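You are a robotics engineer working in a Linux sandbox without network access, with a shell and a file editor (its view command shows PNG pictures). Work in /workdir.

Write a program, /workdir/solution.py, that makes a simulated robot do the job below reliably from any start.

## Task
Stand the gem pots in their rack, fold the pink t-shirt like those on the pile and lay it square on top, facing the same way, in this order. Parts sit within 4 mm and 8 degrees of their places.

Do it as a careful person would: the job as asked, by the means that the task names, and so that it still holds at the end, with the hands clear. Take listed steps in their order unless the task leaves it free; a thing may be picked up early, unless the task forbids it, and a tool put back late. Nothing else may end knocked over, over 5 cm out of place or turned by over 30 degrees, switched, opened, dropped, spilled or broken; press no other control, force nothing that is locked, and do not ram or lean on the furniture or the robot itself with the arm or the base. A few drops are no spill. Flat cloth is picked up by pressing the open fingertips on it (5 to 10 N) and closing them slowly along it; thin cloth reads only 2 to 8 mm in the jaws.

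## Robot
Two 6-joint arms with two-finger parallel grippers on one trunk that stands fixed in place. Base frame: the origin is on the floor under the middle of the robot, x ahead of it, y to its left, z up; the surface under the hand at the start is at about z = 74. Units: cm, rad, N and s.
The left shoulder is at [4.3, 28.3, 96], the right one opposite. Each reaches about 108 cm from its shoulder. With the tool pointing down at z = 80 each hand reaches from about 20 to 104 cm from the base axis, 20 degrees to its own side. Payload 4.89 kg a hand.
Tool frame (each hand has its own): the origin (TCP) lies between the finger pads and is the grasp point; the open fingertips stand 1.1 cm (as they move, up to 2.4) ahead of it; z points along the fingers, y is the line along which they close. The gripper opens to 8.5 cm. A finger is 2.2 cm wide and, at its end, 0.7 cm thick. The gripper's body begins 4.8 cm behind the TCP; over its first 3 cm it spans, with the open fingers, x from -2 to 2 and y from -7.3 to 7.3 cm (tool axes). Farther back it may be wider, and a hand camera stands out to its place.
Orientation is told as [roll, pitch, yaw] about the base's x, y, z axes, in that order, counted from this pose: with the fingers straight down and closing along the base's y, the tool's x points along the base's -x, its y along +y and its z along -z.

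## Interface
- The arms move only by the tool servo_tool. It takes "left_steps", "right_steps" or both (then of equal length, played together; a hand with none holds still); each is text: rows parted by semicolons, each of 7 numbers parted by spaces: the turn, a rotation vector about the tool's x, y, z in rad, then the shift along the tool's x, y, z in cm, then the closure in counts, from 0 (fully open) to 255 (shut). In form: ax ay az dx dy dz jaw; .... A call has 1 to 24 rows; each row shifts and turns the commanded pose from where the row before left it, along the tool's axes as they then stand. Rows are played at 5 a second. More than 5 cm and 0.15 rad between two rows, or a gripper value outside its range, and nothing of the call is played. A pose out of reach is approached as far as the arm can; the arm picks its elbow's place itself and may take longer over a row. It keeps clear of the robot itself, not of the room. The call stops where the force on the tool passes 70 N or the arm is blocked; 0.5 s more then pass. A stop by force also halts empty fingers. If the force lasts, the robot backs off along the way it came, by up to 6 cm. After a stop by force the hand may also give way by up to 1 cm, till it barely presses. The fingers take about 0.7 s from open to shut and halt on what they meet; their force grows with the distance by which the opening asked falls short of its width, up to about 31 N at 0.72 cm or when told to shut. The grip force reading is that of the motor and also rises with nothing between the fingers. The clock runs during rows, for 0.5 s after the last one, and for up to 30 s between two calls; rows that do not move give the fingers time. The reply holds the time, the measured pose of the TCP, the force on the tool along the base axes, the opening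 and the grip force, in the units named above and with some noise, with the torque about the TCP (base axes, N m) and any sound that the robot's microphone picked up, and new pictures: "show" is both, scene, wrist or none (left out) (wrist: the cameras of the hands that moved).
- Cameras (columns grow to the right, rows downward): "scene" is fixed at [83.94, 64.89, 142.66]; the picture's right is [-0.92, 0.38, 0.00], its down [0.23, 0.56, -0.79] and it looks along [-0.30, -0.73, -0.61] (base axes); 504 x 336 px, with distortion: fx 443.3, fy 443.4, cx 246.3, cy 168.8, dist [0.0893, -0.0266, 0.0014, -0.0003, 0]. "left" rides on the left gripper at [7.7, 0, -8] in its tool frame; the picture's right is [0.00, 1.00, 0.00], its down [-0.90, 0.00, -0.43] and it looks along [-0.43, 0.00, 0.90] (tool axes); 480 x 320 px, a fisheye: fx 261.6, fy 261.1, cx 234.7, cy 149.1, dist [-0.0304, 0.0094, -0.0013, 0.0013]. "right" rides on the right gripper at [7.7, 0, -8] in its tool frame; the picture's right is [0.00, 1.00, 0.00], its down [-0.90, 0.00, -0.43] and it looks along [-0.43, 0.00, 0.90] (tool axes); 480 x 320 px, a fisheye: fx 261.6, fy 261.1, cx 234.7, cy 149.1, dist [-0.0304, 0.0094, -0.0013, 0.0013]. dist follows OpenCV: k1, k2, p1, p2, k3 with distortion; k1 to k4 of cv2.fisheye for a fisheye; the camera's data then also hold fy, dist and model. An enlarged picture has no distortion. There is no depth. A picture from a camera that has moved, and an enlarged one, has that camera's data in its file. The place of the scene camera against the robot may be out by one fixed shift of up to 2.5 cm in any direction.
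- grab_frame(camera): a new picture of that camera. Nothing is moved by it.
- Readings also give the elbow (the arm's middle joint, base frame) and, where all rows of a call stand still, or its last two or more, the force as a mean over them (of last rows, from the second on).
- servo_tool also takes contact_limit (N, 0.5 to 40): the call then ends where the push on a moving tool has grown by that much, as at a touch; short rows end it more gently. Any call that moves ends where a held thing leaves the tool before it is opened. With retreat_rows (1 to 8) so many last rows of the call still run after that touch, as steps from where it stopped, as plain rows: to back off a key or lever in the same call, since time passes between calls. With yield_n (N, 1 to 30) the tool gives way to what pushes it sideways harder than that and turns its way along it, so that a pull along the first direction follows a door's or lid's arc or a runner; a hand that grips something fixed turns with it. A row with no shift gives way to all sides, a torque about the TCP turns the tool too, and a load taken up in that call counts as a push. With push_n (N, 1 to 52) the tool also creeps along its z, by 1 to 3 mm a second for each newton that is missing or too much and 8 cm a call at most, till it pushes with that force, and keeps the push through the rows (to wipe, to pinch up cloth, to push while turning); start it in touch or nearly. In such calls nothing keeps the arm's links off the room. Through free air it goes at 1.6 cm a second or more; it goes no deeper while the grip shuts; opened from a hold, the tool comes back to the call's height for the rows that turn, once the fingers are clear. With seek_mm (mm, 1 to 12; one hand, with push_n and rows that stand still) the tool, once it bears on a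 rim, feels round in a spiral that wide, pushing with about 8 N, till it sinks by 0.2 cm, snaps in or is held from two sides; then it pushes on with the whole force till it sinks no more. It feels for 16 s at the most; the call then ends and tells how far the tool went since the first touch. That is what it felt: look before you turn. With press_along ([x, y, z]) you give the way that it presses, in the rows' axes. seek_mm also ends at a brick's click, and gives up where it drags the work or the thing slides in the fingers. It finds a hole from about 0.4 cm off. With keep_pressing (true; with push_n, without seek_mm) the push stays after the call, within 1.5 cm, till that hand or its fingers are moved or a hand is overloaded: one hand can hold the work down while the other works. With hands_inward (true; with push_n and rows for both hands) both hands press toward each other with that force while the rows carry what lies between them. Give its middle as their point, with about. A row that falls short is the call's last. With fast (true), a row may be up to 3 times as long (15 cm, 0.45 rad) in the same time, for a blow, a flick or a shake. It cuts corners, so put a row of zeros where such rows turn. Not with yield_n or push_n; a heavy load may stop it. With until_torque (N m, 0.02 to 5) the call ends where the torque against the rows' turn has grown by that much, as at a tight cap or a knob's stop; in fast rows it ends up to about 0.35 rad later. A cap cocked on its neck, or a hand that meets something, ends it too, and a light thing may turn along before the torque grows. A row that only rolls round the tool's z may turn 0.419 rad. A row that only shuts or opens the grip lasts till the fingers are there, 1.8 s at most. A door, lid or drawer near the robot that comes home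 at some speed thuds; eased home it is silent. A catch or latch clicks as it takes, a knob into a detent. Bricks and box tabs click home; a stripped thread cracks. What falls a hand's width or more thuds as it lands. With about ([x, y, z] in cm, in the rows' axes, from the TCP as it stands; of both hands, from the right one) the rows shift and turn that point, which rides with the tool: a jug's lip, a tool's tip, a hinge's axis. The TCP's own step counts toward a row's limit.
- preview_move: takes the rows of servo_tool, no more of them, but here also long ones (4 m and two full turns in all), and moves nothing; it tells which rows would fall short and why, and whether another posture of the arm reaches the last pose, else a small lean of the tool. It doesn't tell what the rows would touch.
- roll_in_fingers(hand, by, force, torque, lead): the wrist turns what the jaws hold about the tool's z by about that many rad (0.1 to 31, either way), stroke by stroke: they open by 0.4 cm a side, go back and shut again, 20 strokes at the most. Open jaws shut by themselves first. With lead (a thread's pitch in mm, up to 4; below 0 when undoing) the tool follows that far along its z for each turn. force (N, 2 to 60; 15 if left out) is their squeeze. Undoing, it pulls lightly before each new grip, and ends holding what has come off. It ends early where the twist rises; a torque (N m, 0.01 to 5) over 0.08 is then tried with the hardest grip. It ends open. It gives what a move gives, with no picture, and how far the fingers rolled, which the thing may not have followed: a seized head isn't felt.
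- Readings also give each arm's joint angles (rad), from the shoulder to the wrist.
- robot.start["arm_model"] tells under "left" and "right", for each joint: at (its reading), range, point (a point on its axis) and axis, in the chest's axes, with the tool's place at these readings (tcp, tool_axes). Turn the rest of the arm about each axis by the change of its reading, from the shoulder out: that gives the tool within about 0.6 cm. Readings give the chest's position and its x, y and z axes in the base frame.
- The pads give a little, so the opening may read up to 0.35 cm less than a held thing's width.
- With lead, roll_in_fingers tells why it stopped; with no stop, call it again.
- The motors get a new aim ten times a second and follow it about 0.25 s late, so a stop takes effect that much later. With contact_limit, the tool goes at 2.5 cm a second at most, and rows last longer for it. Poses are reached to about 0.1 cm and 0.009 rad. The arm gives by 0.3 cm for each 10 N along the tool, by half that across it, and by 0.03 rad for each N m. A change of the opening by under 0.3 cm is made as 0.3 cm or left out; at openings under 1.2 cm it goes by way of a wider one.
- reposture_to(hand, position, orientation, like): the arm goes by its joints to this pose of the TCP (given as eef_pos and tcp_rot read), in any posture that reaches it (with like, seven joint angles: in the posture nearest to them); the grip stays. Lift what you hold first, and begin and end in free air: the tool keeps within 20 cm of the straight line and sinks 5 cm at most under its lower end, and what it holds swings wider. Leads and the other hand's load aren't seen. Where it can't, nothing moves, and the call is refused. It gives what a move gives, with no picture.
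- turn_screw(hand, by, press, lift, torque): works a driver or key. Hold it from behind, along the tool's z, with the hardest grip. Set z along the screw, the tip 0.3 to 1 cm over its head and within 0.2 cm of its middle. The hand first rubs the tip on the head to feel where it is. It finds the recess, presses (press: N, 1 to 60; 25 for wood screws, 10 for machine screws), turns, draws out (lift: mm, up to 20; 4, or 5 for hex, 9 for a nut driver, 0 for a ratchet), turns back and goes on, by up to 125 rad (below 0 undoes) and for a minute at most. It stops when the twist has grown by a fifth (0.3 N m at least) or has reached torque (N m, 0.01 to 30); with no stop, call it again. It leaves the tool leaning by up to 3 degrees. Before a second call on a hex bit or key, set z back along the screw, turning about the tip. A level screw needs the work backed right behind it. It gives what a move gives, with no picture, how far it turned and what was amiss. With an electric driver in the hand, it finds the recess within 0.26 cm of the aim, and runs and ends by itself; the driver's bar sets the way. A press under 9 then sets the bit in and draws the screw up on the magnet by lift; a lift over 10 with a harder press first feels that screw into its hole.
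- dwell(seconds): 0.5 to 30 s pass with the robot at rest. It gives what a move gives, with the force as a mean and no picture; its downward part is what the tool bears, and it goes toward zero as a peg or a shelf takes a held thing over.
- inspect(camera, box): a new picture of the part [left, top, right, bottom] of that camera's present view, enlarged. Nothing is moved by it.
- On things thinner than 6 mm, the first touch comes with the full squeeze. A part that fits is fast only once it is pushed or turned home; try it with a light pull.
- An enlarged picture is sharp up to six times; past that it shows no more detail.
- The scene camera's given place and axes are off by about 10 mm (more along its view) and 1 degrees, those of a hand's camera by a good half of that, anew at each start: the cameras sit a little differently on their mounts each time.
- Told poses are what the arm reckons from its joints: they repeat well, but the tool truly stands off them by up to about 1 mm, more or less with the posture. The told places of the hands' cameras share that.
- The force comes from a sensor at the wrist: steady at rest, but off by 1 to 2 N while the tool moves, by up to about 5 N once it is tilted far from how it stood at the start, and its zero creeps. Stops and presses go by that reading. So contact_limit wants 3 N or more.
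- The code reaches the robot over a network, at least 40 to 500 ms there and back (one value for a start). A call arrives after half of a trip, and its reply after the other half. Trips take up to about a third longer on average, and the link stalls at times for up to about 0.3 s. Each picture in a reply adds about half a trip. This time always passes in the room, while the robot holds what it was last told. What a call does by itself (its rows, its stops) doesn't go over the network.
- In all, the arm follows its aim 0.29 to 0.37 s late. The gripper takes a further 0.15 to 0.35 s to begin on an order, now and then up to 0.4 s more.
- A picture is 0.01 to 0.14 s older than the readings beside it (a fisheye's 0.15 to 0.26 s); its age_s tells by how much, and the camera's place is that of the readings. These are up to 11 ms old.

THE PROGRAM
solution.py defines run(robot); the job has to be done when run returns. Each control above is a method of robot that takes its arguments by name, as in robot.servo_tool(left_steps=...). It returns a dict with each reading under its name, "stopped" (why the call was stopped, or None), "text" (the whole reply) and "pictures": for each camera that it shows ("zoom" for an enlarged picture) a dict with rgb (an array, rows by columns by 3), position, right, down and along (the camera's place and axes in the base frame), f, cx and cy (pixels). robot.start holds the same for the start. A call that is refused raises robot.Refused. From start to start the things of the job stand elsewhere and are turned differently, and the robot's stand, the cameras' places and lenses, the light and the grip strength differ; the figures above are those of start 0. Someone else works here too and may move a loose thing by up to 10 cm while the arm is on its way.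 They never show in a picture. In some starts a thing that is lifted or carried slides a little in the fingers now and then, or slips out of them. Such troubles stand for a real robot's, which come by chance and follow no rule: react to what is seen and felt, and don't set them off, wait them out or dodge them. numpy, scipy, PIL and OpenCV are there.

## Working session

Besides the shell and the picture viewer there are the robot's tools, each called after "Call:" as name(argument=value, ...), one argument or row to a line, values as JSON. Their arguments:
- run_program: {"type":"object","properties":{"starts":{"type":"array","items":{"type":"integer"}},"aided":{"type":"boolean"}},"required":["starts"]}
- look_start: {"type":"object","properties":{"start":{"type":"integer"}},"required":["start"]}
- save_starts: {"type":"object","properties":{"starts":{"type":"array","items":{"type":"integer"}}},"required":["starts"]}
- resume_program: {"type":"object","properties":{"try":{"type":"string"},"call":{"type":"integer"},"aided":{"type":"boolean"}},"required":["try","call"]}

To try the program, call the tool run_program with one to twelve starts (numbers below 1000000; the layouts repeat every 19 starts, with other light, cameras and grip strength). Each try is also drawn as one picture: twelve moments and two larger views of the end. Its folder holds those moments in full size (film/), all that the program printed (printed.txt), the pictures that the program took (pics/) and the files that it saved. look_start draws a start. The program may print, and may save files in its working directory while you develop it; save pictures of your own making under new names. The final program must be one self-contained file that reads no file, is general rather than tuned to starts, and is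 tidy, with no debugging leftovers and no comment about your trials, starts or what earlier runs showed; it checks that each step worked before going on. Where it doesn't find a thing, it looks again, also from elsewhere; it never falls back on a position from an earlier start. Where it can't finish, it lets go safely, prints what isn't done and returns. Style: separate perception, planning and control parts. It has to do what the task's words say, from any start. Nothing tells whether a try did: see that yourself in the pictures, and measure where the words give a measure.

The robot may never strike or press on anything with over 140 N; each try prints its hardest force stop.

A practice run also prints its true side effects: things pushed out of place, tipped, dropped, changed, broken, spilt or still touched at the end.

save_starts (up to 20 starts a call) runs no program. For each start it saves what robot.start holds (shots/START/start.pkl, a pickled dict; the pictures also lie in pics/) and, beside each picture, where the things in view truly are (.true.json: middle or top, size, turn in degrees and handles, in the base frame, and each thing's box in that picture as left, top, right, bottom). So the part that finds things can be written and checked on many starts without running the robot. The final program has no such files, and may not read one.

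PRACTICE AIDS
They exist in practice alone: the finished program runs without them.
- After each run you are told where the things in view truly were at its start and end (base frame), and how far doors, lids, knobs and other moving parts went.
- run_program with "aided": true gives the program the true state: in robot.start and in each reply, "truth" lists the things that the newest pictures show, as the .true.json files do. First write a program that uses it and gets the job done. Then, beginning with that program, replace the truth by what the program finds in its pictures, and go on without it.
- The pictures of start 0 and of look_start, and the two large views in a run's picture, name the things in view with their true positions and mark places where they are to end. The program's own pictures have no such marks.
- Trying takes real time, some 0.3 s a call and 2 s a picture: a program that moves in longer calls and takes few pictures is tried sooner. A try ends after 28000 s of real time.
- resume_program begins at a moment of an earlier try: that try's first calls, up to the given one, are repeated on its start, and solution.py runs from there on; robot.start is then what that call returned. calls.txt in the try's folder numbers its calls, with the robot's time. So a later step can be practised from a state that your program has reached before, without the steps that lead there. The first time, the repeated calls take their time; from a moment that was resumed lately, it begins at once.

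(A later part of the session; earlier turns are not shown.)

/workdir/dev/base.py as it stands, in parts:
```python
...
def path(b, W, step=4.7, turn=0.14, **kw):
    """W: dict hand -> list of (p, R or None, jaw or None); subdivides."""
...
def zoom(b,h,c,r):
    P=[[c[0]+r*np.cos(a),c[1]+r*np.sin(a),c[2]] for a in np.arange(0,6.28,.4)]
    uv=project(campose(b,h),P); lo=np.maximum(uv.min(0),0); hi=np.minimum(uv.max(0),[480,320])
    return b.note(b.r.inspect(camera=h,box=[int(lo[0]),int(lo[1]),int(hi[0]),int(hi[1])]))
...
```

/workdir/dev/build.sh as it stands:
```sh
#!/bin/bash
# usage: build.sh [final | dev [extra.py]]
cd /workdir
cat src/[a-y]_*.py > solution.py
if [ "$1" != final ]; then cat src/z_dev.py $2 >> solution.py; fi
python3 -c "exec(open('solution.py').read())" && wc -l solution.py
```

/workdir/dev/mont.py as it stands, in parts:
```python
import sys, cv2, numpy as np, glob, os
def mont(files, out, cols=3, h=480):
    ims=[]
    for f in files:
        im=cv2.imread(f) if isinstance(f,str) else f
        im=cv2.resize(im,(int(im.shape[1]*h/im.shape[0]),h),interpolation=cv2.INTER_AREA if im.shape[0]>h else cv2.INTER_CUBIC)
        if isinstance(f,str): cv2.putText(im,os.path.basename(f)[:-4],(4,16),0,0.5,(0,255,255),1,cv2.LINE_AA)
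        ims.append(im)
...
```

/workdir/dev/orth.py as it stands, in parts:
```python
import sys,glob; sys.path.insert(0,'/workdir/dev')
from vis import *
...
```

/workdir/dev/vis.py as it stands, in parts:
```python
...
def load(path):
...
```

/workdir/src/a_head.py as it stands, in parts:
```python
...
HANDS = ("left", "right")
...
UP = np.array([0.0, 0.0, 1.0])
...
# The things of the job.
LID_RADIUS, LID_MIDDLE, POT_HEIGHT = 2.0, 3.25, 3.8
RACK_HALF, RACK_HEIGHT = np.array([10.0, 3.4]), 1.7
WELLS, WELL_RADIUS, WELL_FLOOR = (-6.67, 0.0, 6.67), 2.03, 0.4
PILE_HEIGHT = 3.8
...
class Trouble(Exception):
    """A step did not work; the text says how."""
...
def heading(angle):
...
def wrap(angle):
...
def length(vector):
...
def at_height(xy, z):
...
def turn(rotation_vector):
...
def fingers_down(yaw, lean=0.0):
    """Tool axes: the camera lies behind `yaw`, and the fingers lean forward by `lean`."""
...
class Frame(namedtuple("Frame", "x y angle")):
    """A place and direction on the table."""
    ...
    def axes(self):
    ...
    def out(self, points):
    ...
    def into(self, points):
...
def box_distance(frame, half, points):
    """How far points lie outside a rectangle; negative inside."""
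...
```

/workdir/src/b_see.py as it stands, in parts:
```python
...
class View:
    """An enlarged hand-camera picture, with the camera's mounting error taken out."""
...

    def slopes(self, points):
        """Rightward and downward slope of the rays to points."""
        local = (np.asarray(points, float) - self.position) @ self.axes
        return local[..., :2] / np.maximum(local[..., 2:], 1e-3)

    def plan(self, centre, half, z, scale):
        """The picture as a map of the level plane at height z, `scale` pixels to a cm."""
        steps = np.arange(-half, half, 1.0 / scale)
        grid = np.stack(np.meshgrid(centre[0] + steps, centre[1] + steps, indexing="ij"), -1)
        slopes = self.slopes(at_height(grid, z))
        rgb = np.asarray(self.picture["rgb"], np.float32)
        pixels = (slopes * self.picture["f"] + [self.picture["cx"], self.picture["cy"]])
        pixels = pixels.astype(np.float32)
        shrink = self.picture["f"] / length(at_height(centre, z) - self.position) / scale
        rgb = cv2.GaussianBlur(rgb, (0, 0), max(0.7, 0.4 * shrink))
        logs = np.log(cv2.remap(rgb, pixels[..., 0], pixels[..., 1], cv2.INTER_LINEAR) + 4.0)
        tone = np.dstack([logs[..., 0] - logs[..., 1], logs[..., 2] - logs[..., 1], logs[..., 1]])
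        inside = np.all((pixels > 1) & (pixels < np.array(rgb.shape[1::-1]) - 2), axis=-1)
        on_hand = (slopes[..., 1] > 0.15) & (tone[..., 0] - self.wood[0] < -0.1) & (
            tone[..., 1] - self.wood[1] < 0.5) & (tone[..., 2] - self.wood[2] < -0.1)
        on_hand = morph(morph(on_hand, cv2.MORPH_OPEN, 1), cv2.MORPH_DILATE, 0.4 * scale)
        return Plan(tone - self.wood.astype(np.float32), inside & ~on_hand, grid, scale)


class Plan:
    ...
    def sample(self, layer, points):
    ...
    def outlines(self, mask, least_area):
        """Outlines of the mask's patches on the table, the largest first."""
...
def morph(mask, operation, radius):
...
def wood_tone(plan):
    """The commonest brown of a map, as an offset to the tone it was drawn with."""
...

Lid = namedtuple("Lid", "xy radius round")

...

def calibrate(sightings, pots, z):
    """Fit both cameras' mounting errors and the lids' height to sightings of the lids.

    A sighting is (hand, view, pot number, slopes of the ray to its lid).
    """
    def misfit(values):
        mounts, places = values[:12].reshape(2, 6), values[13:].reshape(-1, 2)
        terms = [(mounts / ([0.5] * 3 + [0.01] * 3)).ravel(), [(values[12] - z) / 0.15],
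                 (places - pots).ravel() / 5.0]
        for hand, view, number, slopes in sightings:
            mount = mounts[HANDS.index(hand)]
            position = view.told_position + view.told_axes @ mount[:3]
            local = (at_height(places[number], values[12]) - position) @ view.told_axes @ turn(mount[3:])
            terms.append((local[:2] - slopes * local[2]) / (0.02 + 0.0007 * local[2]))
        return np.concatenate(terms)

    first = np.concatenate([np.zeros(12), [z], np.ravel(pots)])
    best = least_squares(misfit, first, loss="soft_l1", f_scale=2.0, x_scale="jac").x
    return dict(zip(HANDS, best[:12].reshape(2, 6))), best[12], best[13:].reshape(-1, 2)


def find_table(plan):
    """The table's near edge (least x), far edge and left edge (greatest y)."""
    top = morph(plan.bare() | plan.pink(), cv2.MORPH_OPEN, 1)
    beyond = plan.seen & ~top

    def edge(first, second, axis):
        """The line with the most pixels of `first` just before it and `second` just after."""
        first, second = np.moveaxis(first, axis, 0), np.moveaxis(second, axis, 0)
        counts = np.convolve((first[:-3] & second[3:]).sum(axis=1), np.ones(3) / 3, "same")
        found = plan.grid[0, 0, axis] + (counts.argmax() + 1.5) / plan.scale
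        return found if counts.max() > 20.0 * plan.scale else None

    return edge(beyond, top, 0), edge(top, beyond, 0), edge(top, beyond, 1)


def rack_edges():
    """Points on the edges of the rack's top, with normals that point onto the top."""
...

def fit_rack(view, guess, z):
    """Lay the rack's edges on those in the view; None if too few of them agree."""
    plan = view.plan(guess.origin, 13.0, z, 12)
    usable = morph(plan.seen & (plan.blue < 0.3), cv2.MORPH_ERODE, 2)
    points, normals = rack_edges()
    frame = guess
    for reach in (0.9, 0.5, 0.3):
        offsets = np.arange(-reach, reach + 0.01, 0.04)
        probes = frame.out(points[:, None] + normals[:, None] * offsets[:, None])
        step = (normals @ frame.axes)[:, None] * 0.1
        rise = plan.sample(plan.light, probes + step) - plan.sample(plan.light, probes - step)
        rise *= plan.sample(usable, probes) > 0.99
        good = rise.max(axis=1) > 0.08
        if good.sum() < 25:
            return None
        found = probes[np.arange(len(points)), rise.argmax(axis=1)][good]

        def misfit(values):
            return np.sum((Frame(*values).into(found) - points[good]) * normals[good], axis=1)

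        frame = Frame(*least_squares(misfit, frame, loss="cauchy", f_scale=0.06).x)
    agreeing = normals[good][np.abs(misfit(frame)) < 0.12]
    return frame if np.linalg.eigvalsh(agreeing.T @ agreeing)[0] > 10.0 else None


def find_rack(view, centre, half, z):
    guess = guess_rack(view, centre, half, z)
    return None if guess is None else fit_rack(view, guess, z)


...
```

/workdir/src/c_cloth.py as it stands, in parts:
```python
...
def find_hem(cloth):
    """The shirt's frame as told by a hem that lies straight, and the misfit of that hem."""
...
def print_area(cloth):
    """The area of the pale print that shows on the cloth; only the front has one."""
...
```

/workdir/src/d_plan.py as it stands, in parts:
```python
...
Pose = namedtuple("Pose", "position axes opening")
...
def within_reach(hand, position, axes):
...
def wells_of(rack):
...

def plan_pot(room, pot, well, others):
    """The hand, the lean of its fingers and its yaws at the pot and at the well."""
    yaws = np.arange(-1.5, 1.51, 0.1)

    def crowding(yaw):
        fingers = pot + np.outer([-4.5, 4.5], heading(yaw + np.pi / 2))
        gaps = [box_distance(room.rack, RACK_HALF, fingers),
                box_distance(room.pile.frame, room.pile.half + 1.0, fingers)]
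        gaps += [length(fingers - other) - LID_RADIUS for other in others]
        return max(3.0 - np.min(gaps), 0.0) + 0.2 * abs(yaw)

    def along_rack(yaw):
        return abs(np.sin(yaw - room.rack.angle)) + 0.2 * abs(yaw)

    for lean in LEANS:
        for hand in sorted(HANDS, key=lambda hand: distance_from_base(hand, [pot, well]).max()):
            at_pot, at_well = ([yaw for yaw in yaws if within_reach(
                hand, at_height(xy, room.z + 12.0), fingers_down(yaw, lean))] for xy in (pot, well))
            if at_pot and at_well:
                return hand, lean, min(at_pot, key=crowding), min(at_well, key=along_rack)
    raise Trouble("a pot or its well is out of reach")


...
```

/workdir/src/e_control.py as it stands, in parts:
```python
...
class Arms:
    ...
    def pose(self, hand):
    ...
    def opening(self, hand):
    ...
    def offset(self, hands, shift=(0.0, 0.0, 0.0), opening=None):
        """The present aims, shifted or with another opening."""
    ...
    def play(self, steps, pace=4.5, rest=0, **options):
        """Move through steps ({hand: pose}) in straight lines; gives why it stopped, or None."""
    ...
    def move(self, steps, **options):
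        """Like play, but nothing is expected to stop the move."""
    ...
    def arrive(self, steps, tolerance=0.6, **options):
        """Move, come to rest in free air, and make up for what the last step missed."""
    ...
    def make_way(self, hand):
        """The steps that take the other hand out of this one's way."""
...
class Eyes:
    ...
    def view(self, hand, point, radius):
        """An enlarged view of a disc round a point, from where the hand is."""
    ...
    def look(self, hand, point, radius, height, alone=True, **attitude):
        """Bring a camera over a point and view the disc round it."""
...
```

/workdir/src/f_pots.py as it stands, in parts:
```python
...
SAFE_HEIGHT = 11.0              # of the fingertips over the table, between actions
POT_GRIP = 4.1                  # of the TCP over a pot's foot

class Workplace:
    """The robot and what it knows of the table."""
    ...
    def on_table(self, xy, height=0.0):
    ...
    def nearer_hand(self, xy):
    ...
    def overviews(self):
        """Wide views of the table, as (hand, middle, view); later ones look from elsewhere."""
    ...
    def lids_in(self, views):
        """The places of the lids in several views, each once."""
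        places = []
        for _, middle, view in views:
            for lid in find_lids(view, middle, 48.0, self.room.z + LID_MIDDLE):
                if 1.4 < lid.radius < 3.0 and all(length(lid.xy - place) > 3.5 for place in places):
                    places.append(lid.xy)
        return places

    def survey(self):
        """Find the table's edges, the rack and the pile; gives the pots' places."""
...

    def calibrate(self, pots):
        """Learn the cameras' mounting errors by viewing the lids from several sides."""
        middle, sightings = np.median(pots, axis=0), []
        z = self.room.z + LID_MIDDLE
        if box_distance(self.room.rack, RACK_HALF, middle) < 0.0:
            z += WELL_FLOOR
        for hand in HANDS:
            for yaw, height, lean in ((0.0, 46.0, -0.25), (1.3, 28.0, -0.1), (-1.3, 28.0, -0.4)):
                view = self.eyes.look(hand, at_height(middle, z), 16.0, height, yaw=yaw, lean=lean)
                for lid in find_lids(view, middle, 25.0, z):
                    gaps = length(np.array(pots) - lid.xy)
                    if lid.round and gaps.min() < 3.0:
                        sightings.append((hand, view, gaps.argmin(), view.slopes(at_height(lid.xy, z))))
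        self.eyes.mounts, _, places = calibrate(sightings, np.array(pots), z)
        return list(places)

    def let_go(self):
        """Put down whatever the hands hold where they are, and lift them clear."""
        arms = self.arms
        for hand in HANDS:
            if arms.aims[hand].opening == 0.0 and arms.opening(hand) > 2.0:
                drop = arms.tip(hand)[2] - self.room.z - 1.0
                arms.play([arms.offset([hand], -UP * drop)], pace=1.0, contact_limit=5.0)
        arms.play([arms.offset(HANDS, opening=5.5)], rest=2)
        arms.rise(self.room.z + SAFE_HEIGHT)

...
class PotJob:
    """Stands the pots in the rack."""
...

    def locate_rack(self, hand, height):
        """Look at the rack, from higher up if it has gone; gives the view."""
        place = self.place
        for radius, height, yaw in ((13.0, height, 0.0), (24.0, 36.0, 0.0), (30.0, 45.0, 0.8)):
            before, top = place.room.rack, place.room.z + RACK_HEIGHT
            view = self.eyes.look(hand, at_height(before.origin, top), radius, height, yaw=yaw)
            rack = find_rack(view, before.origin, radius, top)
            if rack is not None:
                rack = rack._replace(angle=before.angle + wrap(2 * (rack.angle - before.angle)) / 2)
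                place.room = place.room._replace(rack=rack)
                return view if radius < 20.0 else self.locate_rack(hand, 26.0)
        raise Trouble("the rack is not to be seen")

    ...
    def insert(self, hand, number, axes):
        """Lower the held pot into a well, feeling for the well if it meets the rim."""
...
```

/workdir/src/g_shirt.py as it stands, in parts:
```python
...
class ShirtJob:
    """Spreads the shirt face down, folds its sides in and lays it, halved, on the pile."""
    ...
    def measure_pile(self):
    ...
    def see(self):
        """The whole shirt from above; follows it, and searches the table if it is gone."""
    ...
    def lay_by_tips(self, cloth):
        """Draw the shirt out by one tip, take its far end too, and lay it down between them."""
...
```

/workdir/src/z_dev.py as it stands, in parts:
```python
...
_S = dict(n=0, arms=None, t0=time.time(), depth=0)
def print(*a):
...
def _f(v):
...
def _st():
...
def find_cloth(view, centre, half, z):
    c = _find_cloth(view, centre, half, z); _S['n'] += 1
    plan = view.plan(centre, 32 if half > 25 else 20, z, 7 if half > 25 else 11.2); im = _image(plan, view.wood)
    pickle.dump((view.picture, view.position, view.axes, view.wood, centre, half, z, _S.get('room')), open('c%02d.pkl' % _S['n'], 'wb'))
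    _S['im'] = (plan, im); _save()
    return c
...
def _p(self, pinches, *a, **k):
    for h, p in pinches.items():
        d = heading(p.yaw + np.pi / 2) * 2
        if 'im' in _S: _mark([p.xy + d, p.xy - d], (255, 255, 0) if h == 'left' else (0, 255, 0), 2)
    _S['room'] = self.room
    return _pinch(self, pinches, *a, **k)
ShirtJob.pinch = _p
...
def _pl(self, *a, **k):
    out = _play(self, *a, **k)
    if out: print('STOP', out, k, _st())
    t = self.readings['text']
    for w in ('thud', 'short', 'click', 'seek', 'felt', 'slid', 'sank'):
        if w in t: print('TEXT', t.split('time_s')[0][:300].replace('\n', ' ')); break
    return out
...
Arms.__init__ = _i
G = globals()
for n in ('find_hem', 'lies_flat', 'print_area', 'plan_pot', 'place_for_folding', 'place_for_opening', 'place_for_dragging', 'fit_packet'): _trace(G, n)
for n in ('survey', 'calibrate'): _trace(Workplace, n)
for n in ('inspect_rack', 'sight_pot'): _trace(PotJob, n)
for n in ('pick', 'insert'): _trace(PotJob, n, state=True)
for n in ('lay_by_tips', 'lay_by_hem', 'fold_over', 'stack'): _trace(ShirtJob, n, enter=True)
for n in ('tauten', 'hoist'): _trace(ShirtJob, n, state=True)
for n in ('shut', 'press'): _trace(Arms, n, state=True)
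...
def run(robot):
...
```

View /workdir/view/m.png

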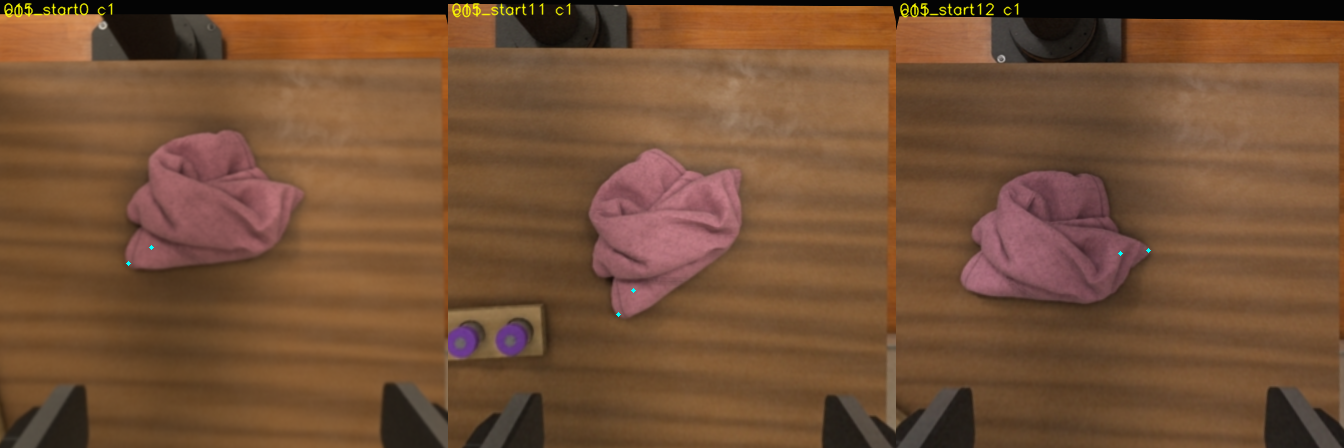

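```bash
cd /workdir; for s in 0 12; do grep -E 'calibrate|sight_pot|STOP|rack \(|plan_pot|TEXT' runs/015_start$s/log.txt | sed 's/stopped in row.*contact_limit/../' | cut -c1-170; done; grep -n -i -E 'seek|spiral|felt' runs/015_start11/calls.txt | cut -c1-300; sed -n 20,34p runs/015_start11/calls.txt | cut -c1-150; ls runs/015_start11/pics/*.png | xargs -n1 basename | tr '\n' ' '
```

```text
   36    38 < calibrate ( ([53.71 -7.8 ] [35.8  -8.95] [65.13 -8.84])) = ([53.65 -7.75] [35.8  -8.95] [65.05 -8.76]) 
   40    42 < inspect_rack () = (0 1 2) 
   40    42 rack (83.25 -12.97 0.23) seated err []
   40    42  < plan_pot ( [53.65 -7.75] [ 76.76 -14.51] ([35.8  -8.95] [65.05 -8.76])) = (right 0.00 0.00 0.20) 
   45    46  < sight_pot (  [53.65 -7.75] 7.00) = [53.72 -7.8 ] 
   63    66  STOP ..': 4.0} [45.04, 47.01, 107.91] F[-0.2, -0.6, -0.2] o8.52 | [76.84, -14.55, 79.61] F[-0.5, 0.5, 0.4] o3.96
   88    92 < inspect_rack () = (1 2) 
   88    92 rack (83.09 -13.05 0.23) seated err [[-0.3, 0.1]]
   88    92  < plan_pot ( [35.8  -8.95] [ 83.09 -13.05] ([65.05 -8.76] [ 76.29 -14.44])) = (right 0.00 0.00 0.20) 
   92    96  < sight_pot (  [35.8  -8.95] 7.00) = [35.82 -8.82] 
  112   114  STOP ..': 4.0} [45.03, 47.05, 107.94] F[-0.1, 0.3, 0.0] o8.52 | [83.07, -13.03, 78.77] F[-0.3, 0.5, 2.0] o3.96
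  117   120 < inspect_rack () = (2) 
  117   120 rack (83.07 -13.07 0.23) seated err [[0.06, 0.0], [-0.27, 0.11]]
  117   120  < plan_pot ( [65.05 -8.76] [ 89.57 -11.57] ([ 83.13 -13.06] [ 76.3  -14.45])) = (right 0.00 0.00 0.20) 
  120   123  < sight_pot (  [65.05 -8.76] 7.00) = [65.06 -8.88] 
  138   140  STOP ..': 4.0} [45.03, 47.05, 107.94] F[-0.2, 0.3, 0.3] o8.52 | [89.65, -11.56, 78.76] F[-0.2, -0.1, 1.9] o3.93
  144   146 < inspect_rack () = () 
  144   146 rack (83.06 -13.05 0.23) seated err [[0.15, 0.02], [0.07, 0.01], [-0.27, 0.11]]
   38    39 < calibrate ( ([77.33 -9.83] [54.47 -7.64] [47.83  0.49])) = ([77.33 -9.83] [54.92 -7.58] [48.34  0.69]) 
   42    43 < inspect_rack () = (0 1 2) 
   42    43 rack (91.87 -12.90 0.91) seated err []
   42    43  < plan_pot ( [77.33 -9.83] [ 87.76 -18.15] ([54.92 -7.58] [48.34  0.69])) = (right 0.00 0.00 0.90) 
   45    47  < sight_pot (  [77.33 -9.83] 7.00) = [ 77.99 -10.14] 
   63    65  STOP ..': 4.0} [45.05, 47.05, 107.93] F[0.3, 0.1, -0.2] o8.51 | [87.76, -18.16, 78.68] F[-0.2, 0.1, 1.3] o3.97
   69    71 < inspect_rack () = (1 2) 
   69    71 rack (91.85 -12.89 0.91) seated err [[0.12, -0.15]]
   69    71  < plan_pot ( [54.92 -7.58] [ 91.85 -12.89] ([48.34  0.69] [ 87.86 -18.3 ])) = (right 0.05 0.00 0.90) 
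   73    75  < sight_pot (  [54.92 -7.58] 7.00) = [55.1  -7.63] 
   94    93  STOP ..': 4.0} [45.05, 47.05, 107.93] F[0.3, 0.4, -0.7] o8.51 | [91.95, -12.93, 78.73] F[-0.4, 0.7, 1.6] o3.97
  101    99 < inspect_rack () = (2) 
  101    99 rack (91.88 -12.83 0.91) seated err [[0.2, -0.17], [0.12, -0.17]]
  101    99  < plan_pot ( [48.34  0.69] [95.99 -7.58] ([ 92.08 -13.  ] [ 87.88 -18.26])) = (right 0.30 0.00 0.80) 
  105   103  < sight_pot (  [48.34  0.69] 7.00) = [48.64  0.64] 
  125   120  STOP ..': 4.0} [45.05, 47.06, 107.93] F[0.2, 0.5, -0.2] o8.51 | [96.07, -7.65, 78.68] F[-0.1, 0.3, 1.6] o3.97
  132   126 < inspect_rack () = () 
  132   126 rack (91.86 -12.89 0.91) seated err [[0.26, -0.02], [0.22, -0.17], [0.11, -0.18]]
20 45.6 s servo_tool
21 45.9 s inspect
22 47.8 s servo_tool
23 49.9 s servo_tool
24 52.4 s servo_tool
25 53.9 s servo_tool
26 56.4 s servo_tool
27 56.8 s inspect
28 60.5 s servo_tool
29 62.0 s servo_tool
30 64.5 s servo_tool
31 66.1 s servo_tool
32 68.0 s servo_tool
33 71.5 s servo_tool
34 71.7 s inspect
000_left.png 000_right.png 000_scene.png 002_zoom.png 003_zoom.png 006_zoom.png 008_zoom.png 011_zoom.png 015_zoom.png 018_zoom.png 021_zoom.png 025_zoom.png 028_zoom.png 035_zoom.png 045_zoom.png 047_zoom.png 055_zoom.png 065_zoom.png 067_zoom.png 075_zoom.png 085_zoom.png 088_zoom.png 091_zoom.png 105_zoom.png 
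```

```bash
cd /workdir; ls runs/015_start0/pics/*.png | xargs -n1 basename | tr '\n' ' '; python3 dev/mont.py 3 480 runs/015_start11/pics/{025,028,065,067,075}_zoom.png runs/015_start12/pics/00{6}_zoom.png 2>/dev/null || python3 dev/mont.py 3 480 runs/015_start11/pics/{021,025,028,065,067,075}_zoom.png
```

```text
000_left.png 000_right.png 000_scene.png 002_zoom.png 003_zoom.png 006_zoom.png 008_zoom.png 011_zoom.png 015_zoom.png 018_zoom.png 021_zoom.png 023_zoom.png 026_zoom.png 033_zoom.png 044_zoom.png 046_zoom.png 054_zoom.png 063_zoom.png 066_zoom.png 073_zoom.png 082_zoom.png 084_zoom.png 087_zoom.png 102_zoom.png 
```

View /workdir/view/m.png

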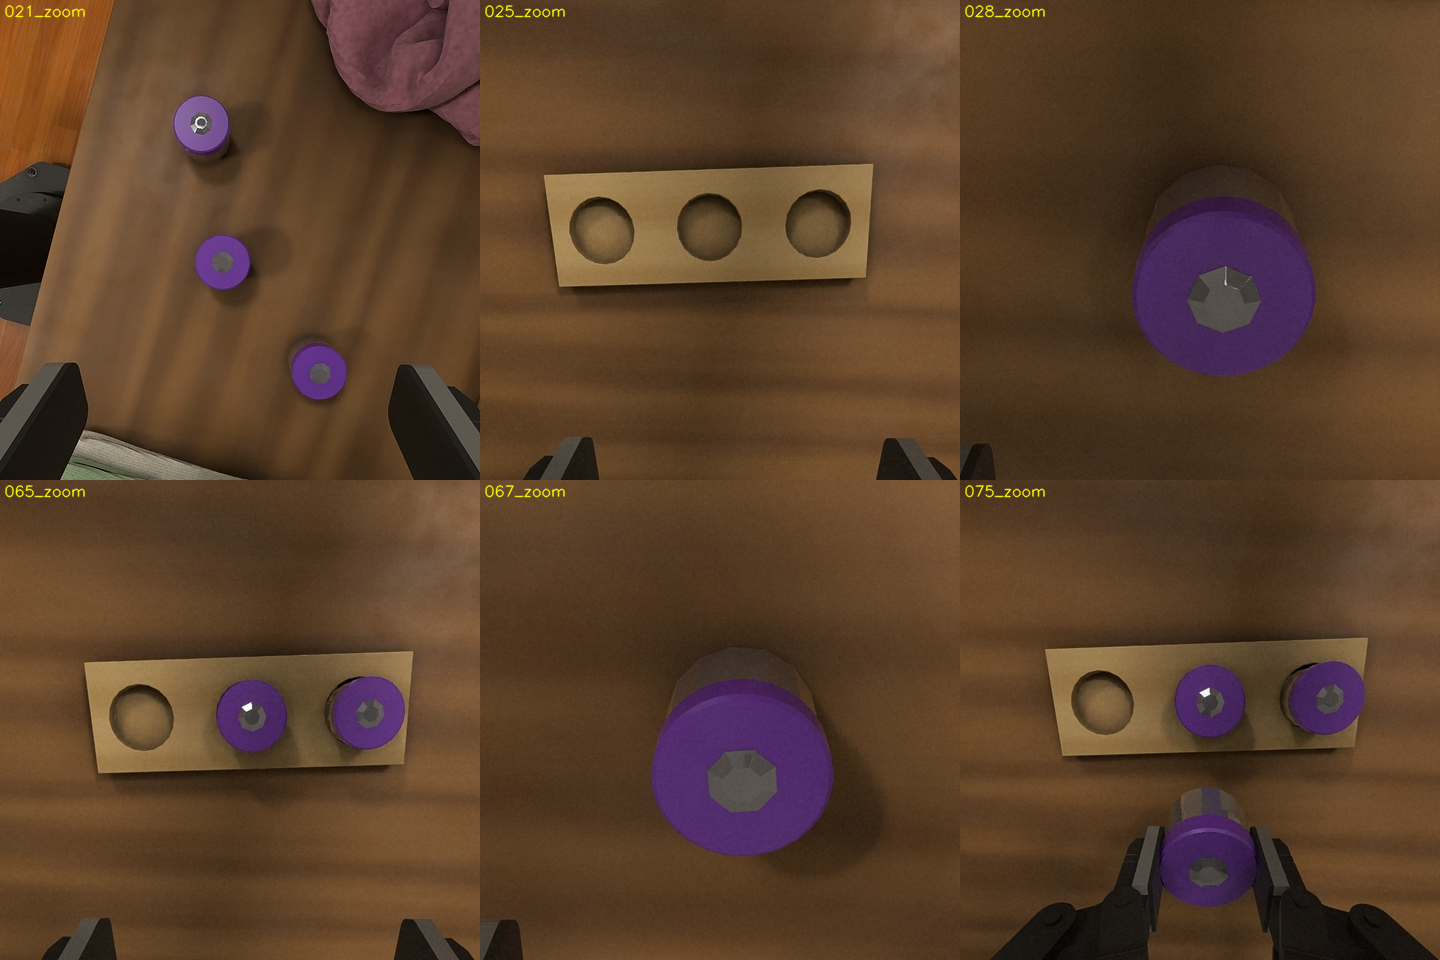

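```bash
cd /workdir; python3 - <<'E'
s=open('src/b_see.py').read()
a=s.index('Lid = namedtuple'); b=s.index('def calibrate')
s=s[:a]+'''Lid = namedtuple("Lid", "xy z round")


def fit_lid(view, xy, z, free):
    """Lay an upright lid's silhouette on the purple patch near xy; `free` frees its height."""
    plan = view.plan(xy, 5.0, z, 24)
    purple = plan.purple()
    if not purple.any():
        return None
    level = 0.55 * np.median(plan.blue[purple])
    mask = morph((plan.blue > level) & (plan.blue - plan.red > 0.6 * level + 0.25), cv2.MORPH_OPEN, 4)
    patches = plan.outlines(mask, 2.0)
    if not patches:
        return None
    patch = min(patches, key=lambda patch: length(patch.mean(axis=0) - xy))
    normals = heading(np.linspace(0.0, 2 * np.pi, 48, endpoint=False))
    extents = (patch @ normals).max(axis=0) + 0.5 / plan.scale
    nadir, camera_z = view.position[:2], view.position[2]

    def misfit(values):
        scales = (camera_z - z) / (camera_z - values[2] - np.array([[-0.5], [0.5]]) * LID_THICKNESS)
        rims = nadir @ normals + scales * ((values[:2] - nadir) @ normals + LID_RADIUS)
        return np.append(rims.max(axis=0) - extents, (values[2] - z) * (0.002 if free else 10.0))

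    best = least_squares(misfit, [*patch.mean(axis=0), z], loss="cauchy", f_scale=0.04).x
    errors = np.abs(misfit(best)[:-1])
    return Lid(best[:2], best[2], np.percentile(errors, 70) < (0.1 if free else 0.35))


def find_lids(view, centre, half, z, free=False):
    """The purple lids in a view; they are taken to be at height z unless that is `free`."""
    rough = view.plan(centre, half, z, 4)
    patches = rough.outlines(morph(rough.purple(), cv2.MORPH_CLOSE, 1), 2.5)
    lids = [fit_lid(view, patch.mean(axis=0), z, free) for patch in patches]
    return [lid for lid in lids if lid is not None]


'''+s[b:]
a=s.index('def fit_rack'); b=s.index('def find_rack')
s=s[:a]+'''def fit_rack(view, guess, z):
    """Lay the rack's edges on those in the view; None if too few of them agree."""
    plan = view.plan(guess.origin, 13.0, z, 16)
    usable = morph(plan.seen & (plan.blue < 0.3), cv2.MORPH_ERODE, 3)
    points, normals = rack_edges()
    nadir, frame, scale = view.position[:2], guess, 1.0
    for reach in (0.9, 0.5, 0.3):
        offsets = np.arange(-reach, reach + 0.01, 0.02)
        probes = nadir + (frame.out(points[:, None] + normals[:, None] * offsets[:, None]) - nadir) / scale
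        step = (normals @ frame.axes)[:, None] * 0.08
        rise = plan.sample(plan.light, probes + step) - plan.sample(plan.light, probes - step)
        rise *= plan.sample(usable, probes) > 0.99
        good = rise.max(axis=1) > 0.08
        if good.sum() < 25:
            return None
        found = probes[np.arange(len(points)), rise.argmax(axis=1)][good]

        def misfit(values):
            local = Frame(*values[:3]).into(nadir + (found - nadir) * values[3])
            return np.append(np.sum((local - points[good]) * normals[good], axis=1), 2.0 * (values[3] - 1.0))

        *values, scale = least_squares(misfit, [*frame, scale], loss="cauchy", f_scale=0.05).x
        frame = Frame(*values)
    agreeing = normals[good][np.abs(misfit([*frame, scale])[:-1]) < 0.12]
    return frame if np.linalg.eigvalsh(agreeing.T @ agreeing)[0] > 10.0 else None


'''+s[b:]
open('src/b_see.py','w').write(s)
s=open('src/a_head.py').read()
s=s.replace('LID_RADIUS, LID_MIDDLE, POT_HEIGHT = 2.0, 3.25, 3.8','LID_RADIUS, LID_THICKNESS, LID_MIDDLE = 2.0, 0.8, 3.3')
s=s.replace('(-6.67, 0.0, 6.67), 2.03, 0.4','(-6.8, 0.0, 6.8), 2.03, 0.6')
open('src/a_head.py','w').write(s)
E
cat > /tmp/t3.py <<'E'
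import pickle,glob,time,json,sys
sys.path.insert(0,'/workdir/dev')
from vis import load
src=open('/workdir/src/a_head.py').read()+open('/workdir/src/b_see.py').read()
src=src.replace("    errors = np.abs(misfit(best)[:-1])\n","    errors = np.abs(misfit(best)[:-1]); ERR.append(np.sqrt(np.mean(np.minimum(errors,.1)**2)))\n").replace("    agreeing = n","    RES.append((scale,Frame(*frame).into(nadir+(found-nadir)*scale),points[good],normals[good]))\n    agreeing = n")
ERR=[];RES=[]; exec(src)
np.set_printoptions(precision=3,suppress=True,linewidth=200)
V={}
for s in (0,11,12):
    fs=sorted(glob.glob(f'/workdir/runs/015_start{s}/pics/*zoom.png'))
    P=[load(f) for f in fs]
    w=wood_tone(View(P[0 if s==11 else 1],np.zeros(6),np.zeros(3)).plan((62,15 if s==11 else -10),22,74,2))
    V[s]=[View(p,np.zeros(6),w) for p in P]
def centre(v,z):
    d=v.axes@[(240-v.picture['cx'])/v.picture['f'],(240-v.picture['cy'])/v.picture['f'],1]; return (v.position+d*(z-v.position[2])/d[2])[:2]
for t in (0.5,0.6,0.7,0.8,0.9,1.0):
    LID_THICKNESS=t; ERR.clear(); out=[]
    for s in V:
        for k in (9,12,15):
            v=V[s][k]; l=find_lids(v,centre(v,77.3),5,77.3,True); out+=[l[0].z]
    print(t,np.mean(ERR).round(4),np.array(out))
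for s in V:
    for k in (8,10,11,13,14,16,17):
        v=V[s][k]; RES.clear(); f=find_rack(v,centre(v,75.7),15,75.7); sc,loc,pt,nm=RES[0]
        o=[]
        for u in WELLS:
            m=np.abs(length(pt-(u,0))-WELL_RADIUS)<1e-6
            if m.sum()>13:
                r=least_squares(lambda c:length(loc[m]-c[:2])-c[2],[u,0,2],loss='cauchy',f_scale=.03).x; o.append(r)
        e=np.sum((loc-pt)*nm,1)
        print(s,k,np.array(f),'dz %.2f'%((1-sc)*(v.position[2]-75.7)),'side %.3f end %.3f'%(np.median(e[np.abs(pt[:,1])==3.4]),np.median(e[np.abs(pt[:,0])==10])),np.array(o).ravel().round(2))
E
python3 /tmp/t3.py
```

```text
0.5 0.034 [77.12  77.027 77.076 77.504 77.543 77.495 77.811 77.792 78.049]
0.6 0.0277 [76.988 76.911 76.956 77.363 77.405 77.358 77.66  77.654 77.878]
0.7 0.0221 [76.858 76.79  76.834 77.226 77.271 77.224 77.515 77.519 77.712]
0.8 0.0178 [76.73  76.665 76.709 77.092 77.14  77.091 77.375 77.386 77.552]
0.9 0.0155 [76.601 76.534 76.58  76.958 77.008 76.958 77.236 77.252 77.391]
1.0 0.0162 [76.469 76.399 76.447 76.822 76.872 76.82  77.092 77.114 77.225]
0 8 [ 83.73  -13.073   0.234] dz -0.75 side -0.018 end -0.001 [-6.8   0.    2.01 -0.01 -0.    2.01  6.78 -0.    2.02]
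0 10 [ 83.679 -13.064   0.234] dz -0.78 side -0.019 end 0.003 [-6.81  0.01  2.01 -0.01  0.    2.01]
0 11 [ 83.56  -13.161   0.226] dz -0.72 side -0.020 end -0.001 [-0.02 -0.    2.01  6.78 -0.    2.02]
0 13 [ 83.507 -13.139   0.225] dz -0.76 side -0.019 end 0.002 [-0.02 -0.    2.01]
0 14 [ 83.555 -13.171   0.226] dz -0.77 side -0.001 end -0.000 [ 6.78 -0.    2.02]
0 16 [ 83.542 -13.148   0.226] dz -0.77 side -0.005 end -0.000 []
0 17 [ 83.555 -13.155   0.227] dz -0.73 side -0.002 end 0.000 []
11 8 [76.442  9.745  1.601] dz -0.49 side -0.018 end -0.000 [-6.79  0.01  2.02 -0.02  0.    2.01  6.79 -0.    2.03]
11 10 [76.389  9.697  1.601] dz -0.48 side -0.020 end 0.000 [-6.8  -0.    2.01 -0.03  0.    2.01  6.79  0.    2.03]
11 11 [76.454  9.741  1.601] dz -0.50 side -0.020 end -0.001 [-6.79  0.    2.01  6.78  0.    2.03]
11 13 [76.409  9.696  1.601] dz -0.49 side -0.019 end 0.001 [-6.8   0.    2.01  6.78  0.    2.03]
11 14 [76.447  9.744  1.601] dz -0.46 side -0.019 end 0.002 [-6.79  0.    2.02]
11 16 [76.407  9.701  1.601] dz -0.49 side -0.019 end 0.001 [-6.8  -0.    2.02]
11 17 [76.604 10.083  1.63 ] dz -0.45 side -0.004 end 0.015 []
12 8 [ 92.395 -13.081   0.904] dz 0.04 side -0.021 end 0.011 [-6.79 -0.    2.03 -0.   -0.01  2.03  6.79 -0.01  2.02]
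12 10 [ 92.401 -13.053   0.905] dz 0.02 side -0.021 end 0.000 [-6.78 -0.    2.03  0.01 -0.01  2.03  6.78 -0.    2.01]
12 11 [ 92.362 -13.096   0.903] dz 0.04 side -0.041 end 0.017 [ 0.   -0.02  2.02  6.78 -0.01  2.02]
12 13 [ 92.398 -13.079   0.904] dz 0.02 side -0.020 end 0.002 [ 0.01 -0.    2.02  6.78 -0.    2.01]
12 14 [ 92.378 -13.058   0.902] dz 0.02 side -0.040 end 0.019 [ 6.78 -0.01  2.02]
12 16 [ 92.393 -13.048   0.903] dz 0.03 side -0.021 end 0.016 [ 6.79 -0.    2.01]
12 17 [ 92.349 -13.083   0.904] dz 0.14 side -0.023 end 0.016 []
```

```bash
cd /workdir; python3 - <<'E'
s=open('src/a_head.py').read()
s=s.replace('2.0, 0.8, 3.3','2.0, 0.92, 3.33').replace('(-6.8, 0.0, 6.8), 2.03, 0.6','(-6.8, 0.0, 6.8), 2.02, 0.6')
open('src/a_head.py','w').write(s)
s=open('src/b_see.py').read()
a=s.index('def calibrate'); b=s.index('def find_table')
s=s[:a]+'''def calibrate(sightings, pots):
    """Fit both cameras' mounting errors and the lids' places to sightings of the lids.

    A sighting is (hand, view, pot number, where its lid was seen in the camera's axes).
    """
    def misfit(values):
        mounts, places = values[:12].reshape(2, 6), values[12:].reshape(-1, 3)
        terms = [(mounts / ([0.5] * 3 + [0.01] * 3)).ravel(), ((places - pots) / (5.0, 5.0, 0.15)).ravel()]
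        for hand, view, number, seen in sightings:
            mount = mounts[HANDS.index(hand)]
            position = view.told_position + view.told_axes @ mount[:3]
            local = (places[number] - position) @ view.told_axes @ turn(mount[3:])
            terms.append((local[:2] - seen[:2] * local[2] / seen[2]) / (0.02 + 0.0007 * local[2]))
            terms.append([(local[2] - seen[2]) / (0.0005 * local[2] ** 2)])
        return np.concatenate(terms)

    best = least_squares(misfit, np.append(np.zeros(12), pots), loss="soft_l1", f_scale=2.0, x_scale="jac").x
    return dict(zip(HANDS, best[:12].reshape(2, 6))), best[12:].reshape(-1, 3)


'''+s[b:]
s=s.replace('''    def slopes(self, points):
        """Rightward and downward slope of the rays to points."""
        local = (np.asarray(points, float) - self.position) @ self.axes
        return local[..., :2] / np.maximum(local[..., 2:], 1e-3)
''','''    def local(self, points):
        """Points in the camera's axes: right, down, along."""
        return (np.asarray(points, float) - self.position) @ self.axes
''').replace('''        slopes = self.slopes(at_height(grid, z))
''','''        local = self.local(at_height(grid, z))
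        slopes = local[..., :2] / np.maximum(local[..., 2:], 1e-3)
''')
open('src/b_see.py','w').write(s)

s=open('src/d_plan.py').read()
s=s.replace('''    def along_rack(yaw):
        return abs(np.sin(yaw - room.rack.angle)) + 0.2 * abs(yaw)
''','''    def hidden(yaw):
        return abs(np.cos(yaw - room.rack.angle)) + 0.4 * abs(yaw)

    def reaches(hand, xy, yaw, lean):
        ahead = xy + peering(lean) * heading(yaw)
        return within_reach(hand, at_height(ahead, room.z + 13.0), fingers_down(yaw, lean))
''').replace('''            at_pot, at_well = ([yaw for yaw in yaws if within_reach(
                hand, at_height(xy, room.z + 12.0), fingers_down(yaw, lean))] for xy in (pot, well))
''','''            at_pot, at_well = ([yaw for yaw in yaws if reaches(hand, xy, yaw, lean)] for xy in (pot, well))
''').replace('key=along_rack','key=hidden').replace('''def plan_pot(''','''def peering(lean):
    """How far past a well the hand goes for its camera to see the well behind a held pot."""
    return max(4.0 - 14.0 * lean, 0.0)


def plan_pot(''')
open('src/d_plan.py','w').write(s)

s=open('src/f_pots.py').read()
a=s.index('    def calibrate'); b=s.index('    def let_go')
s=s[:a]+'''    def calibrate(self, pots):
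        """Learn the cameras' mounting errors by viewing the lids from several sides."""
        middle, sightings = self.on_table(np.median(pots, axis=0), LID_MIDDLE), []
        lids = np.array([self.on_table(pot, LID_MIDDLE + WELL_FLOOR * (
            box_distance(self.room.rack, RACK_HALF, pot) < 0.0)) for pot in pots])
        for hand in HANDS:
            for yaw, height, lean in ((0.0, 44.0, -0.25), (1.3, 26.0, -0.1), (-1.3, 26.0, -0.4)):
                view = self.eyes.look(hand, middle, 16.0, height, yaw=yaw, lean=lean)
                for lid in find_lids(view, middle[:2], 25.0, middle[2], free=True):
                    gaps = length(lids[:, :2] - lid.xy)
                    if lid.round and gaps.min() < 3.0:
                        sightings.append((hand, view, gaps.argmin(), view.local(at_height(lid.xy, lid.z))))
        self.eyes.mounts, lids = calibrate(sightings, lids)
        return list(lids[:, :2])

'''+s[b:]
s=s.replace("if 1.4 < lid.radius < 3.0 and all(","if all(")
a=s.index('    def locate_rack')
s=s[:a]+'''    def locate_rack(self, hand):
        """Look at the rack, from higher up if it has gone; gives the view."""
        place, top = self.place, self.place.room.z + RACK_HEIGHT
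        for radius, height, yaw in ((12.0, 23.0, 0.0), (24.0, 36.0, 0.0), (12.0, 23.0, 0.6),
                                    (32.0, 46.0, -0.6), (12.0, 23.0, 0.0)):
            origin = place.room.rack.origin
            view = self.eyes.look(hand, at_height(origin, top), radius, height, yaw=yaw)
            if self.update_rack(find_rack(view, origin, radius, top)) and radius < 20.0:
                return view
        raise Trouble("the rack is not to be seen")

    def update_rack(self, rack):
        """Take in a new sighting of the rack, keeping the order of its wells."""
        if rack is not None:
            before = self.place.room.rack.angle
            rack = rack._replace(angle=before + wrap(2 * (rack.angle - before)) / 2)
            self.place.room = self.place.room._replace(rack=rack)
        return rack is not None

    def inspect_rack(self):
        """The numbers of the wells with no pot standing in them."""
        view = self.locate_rack(self.place.nearer_hand(self.place.room.rack.origin))
        room = self.place.room
        wells, z = wells_of(room.rack), room.z + WELL_FLOOR + LID_MIDDLE
        lids = find_lids(view, room.rack.origin, 15.0, z, free=True)
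        self.seated = [lid.xy for lid in lids
                       if lid.round and length(wells - lid.xy).min() < 0.45 and lid.z < z + 0.4]
        astray = [lid.xy for lid in lids if box_distance(room.rack, RACK_HALF, lid.xy) < 1.0]
        self.loose = self.unseated(astray) + self.unseated(self.loose, astray)
        return [number for number, well in enumerate(wells)
                if all(length(well - pot) > 1.0 for pot in self.seated)]

    def unseated(self, pots, known=()):
        return [pot for pot in pots if all(length(pot - other) > 2.5 for other in [*self.seated, *known])]

    def move_pot(self, empty):
        if not self.loose:
            for views in self.place.overviews():
                self.loose = self.unseated(self.place.lids_in(views))
                if self.loose:
                    break
            else:
                raise Trouble("no loose pot is to be seen")
        pot = self.loose.pop(0)
        wells = wells_of(self.place.room.rack)
        free = [number for number in empty if all(length(wells[number] - other) > 4.2 for other in self.loose)]
        number = min(free or empty, key=lambda number: length(wells[number] - pot))
        self.insert(number, *self.pick(pot, wells[number]))

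    def sight_pot(self, view, pot, radius):
        """The lid of the loose pot nearest to where one was, or None."""
        lids = find_lids(view, pot, radius, self.place.room.z + LID_MIDDLE, free=True)
        lids = [lid for lid in lids if lid.round and self.unseated([lid.xy], self.loose)]
        return min(lids, key=lambda lid: length(lid.xy - pot), default=None)

    def pick(self, pot, well):
        """Take a pot by its lid, following it if it has been moved."""
        arms, place = self.arms, self.place
        for _ in range(5):
            hand, lean, yaw, well_yaw = plan_pot(place.room, pot, well, self.loose + self.seated)
            axes = fingers_down(yaw, lean)
            arms.arrive(arms.make_way(hand) + [{hand: Pose(place.on_table(pot, 12.0), axes, 7.0)}])
            lid = self.sight_pot(self.eyes.view(hand, place.on_table(pot, LID_MIDDLE), 5.0), pot, 7.0)
            if lid is not None and length(lid.xy - pot) < 1.5:
                grip = at_height(lid.xy, max(lid.z, place.room.z + LID_MIDDLE) + LID_GRIP)
                arms.arrive([{hand: Pose(grip + UP * 3.0, axes, 7.0)}], tolerance=0.2)
                arms.move([{hand: Pose(grip, axes, 7.0)}], pace=1.0, contact_limit=6.0)
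                arms.move([arms.offset([hand], opening=0.0)], rest=1)
                self.check_grip(hand)
                arms.move([arms.offset([hand], UP * 6.0)], pace=2.5)
                self.check_grip(hand)
                return hand, well_yaw, lean
            lid = lid or self.sight_pot(self.eyes.look(hand, place.on_table(pot), 18.0, 36.0), pot, 20.0)
            if lid is None:
                break
            pot = lid.xy
        raise Trouble("a pot is no longer where it was")

    def check_grip(self, hand):
        if abs(self.arms.opening(hand) - 2 * LID_RADIUS) > 0.8:
            raise Trouble("no pot is between the fingers")

    def aim_at_well(self, number, hand, yaw, lean):
        """Where the TCP is once the held pot stands in a well; one camera pose shows both."""
        arms, z = self.arms, self.place.room.z
        for _ in range(3):
            before = self.place.room.rack
            well = wells_of(before)[number]
            over = at_height(well + peering(lean) * heading(yaw), z + 12.0)
            arms.arrive([{hand: Pose(over, fingers_down(yaw, lean), 0.0)}], pace=3.5)
            self.check_grip(hand)
            view = self.eyes.view(hand, at_height((well + before.origin) / 2, z + RACK_HEIGHT), 12.0)
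            rack = fit_rack(view, before, z + RACK_HEIGHT)
            if rack is not None and length(rack.origin - before.origin) < 1.0:
                self.update_rack(rack)
                break
            self.locate_rack(hand)
        tcp = arms.pose(hand).position
        held = tcp - UP * LID_GRIP
        lid = fit_lid(self.eyes.view(hand, held, 3.0), held[:2], held[2], free=True)
        if lid is not None and lid.round and length(at_height(lid.xy, lid.z) - held) < 2.0:
            held = at_height(lid.xy, lid.z)
        return at_height(wells_of(self.place.room.rack)[number], z + WELL_FLOOR + LID_MIDDLE) + tcp - held

    def insert(self, number, hand, yaw, lean):
        """Lower the held pot into a well, trying round about if it meets the rim."""
        arms, axes = self.arms, fingers_down(yaw, lean)
        home = self.aim_at_well(number, hand, yaw, lean)
        depth = RACK_HEIGHT - WELL_FLOOR
        arms.arrive([{hand: Pose(home + UP * 5.5, axes, 0.0)}])
        ring = [radius * heading(angle) for radius in (0.25, 0.5) for angle in np.arange(6) * 2.1 + np.arange(6) // 3]
        for aside in [np.zeros(2)] + ring:
            aim = home + at_height(aside, 0.0)
            arms.arrive([{hand: Pose(aim + UP * (depth + 0.6), axes, 0.0)}], tolerance=0.07, pace=2.0)
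            self.check_grip(hand)
            arms.play([{hand: Pose(aim - UP * 0.3, axes, 0.0)}], pace=0.25, contact_limit=3.5)
            if arms.pose(hand).position[2] < home[2] + depth / 2:
                break
            arms.move([arms.offset([hand], UP * 0.6)])
        arms.move([arms.offset([hand], opening=5.2)], rest=1)
        arms.move([arms.offset([hand], UP * 8.0)], pace=2.5)
'''
s=s.replace("POT_GRIP = 4.1                  # of the TCP over a pot's foot","LID_GRIP = 0.7                  # of the TCP over the middle of a lid")
open('src/f_pots.py','w').write(s)
s=open('src/z_dev.py').read()
s=s.replace(", _S.get('room')), open","), open").replace("    _S['room'] = self.room\n","")
s=s.replace("for n in ('inspect_rack', 'sight_pot')","for n in ('inspect_rack', 'sight_pot', 'aim_at_well')")
s=s.replace("print('STOP', out, k, _st())","print('STOP', out[:40] if 'contact_limit' in k else out, _st())")
s=s.replace("G = globals()\n","""G = globals()
_fl = fit_lid
def fit_lid(view, xy, z, free):
    out = _fl(view, xy, z, free)
    if free and out and (z > 77.5): print('lid', _f(out), 'dz %.2f' % (out.z - z), 'dxy', out.xy - xy if z > 80 else '')
    return out
""").replace(", 'fit_packet')",")")
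open('src/z_dev.py','w').write(s)
E
cat > /tmp/x.py <<'E'
def DEV(robot):
    place = Workplace(robot)
    PotJob(place, place.calibrate(place.survey())).run()
    print(_f(tuple(place.room)), place.eyes.mounts)
    j = ShirtJob(place); j.measure_pile(); print(_f(place.room.pile))
    j.lay_by_tips(j.see())
    c = j.see(); find_hem(c); print_area(c)
E
dev/build.sh dev /tmp/x.py
```

```text
1547 solution.py
```

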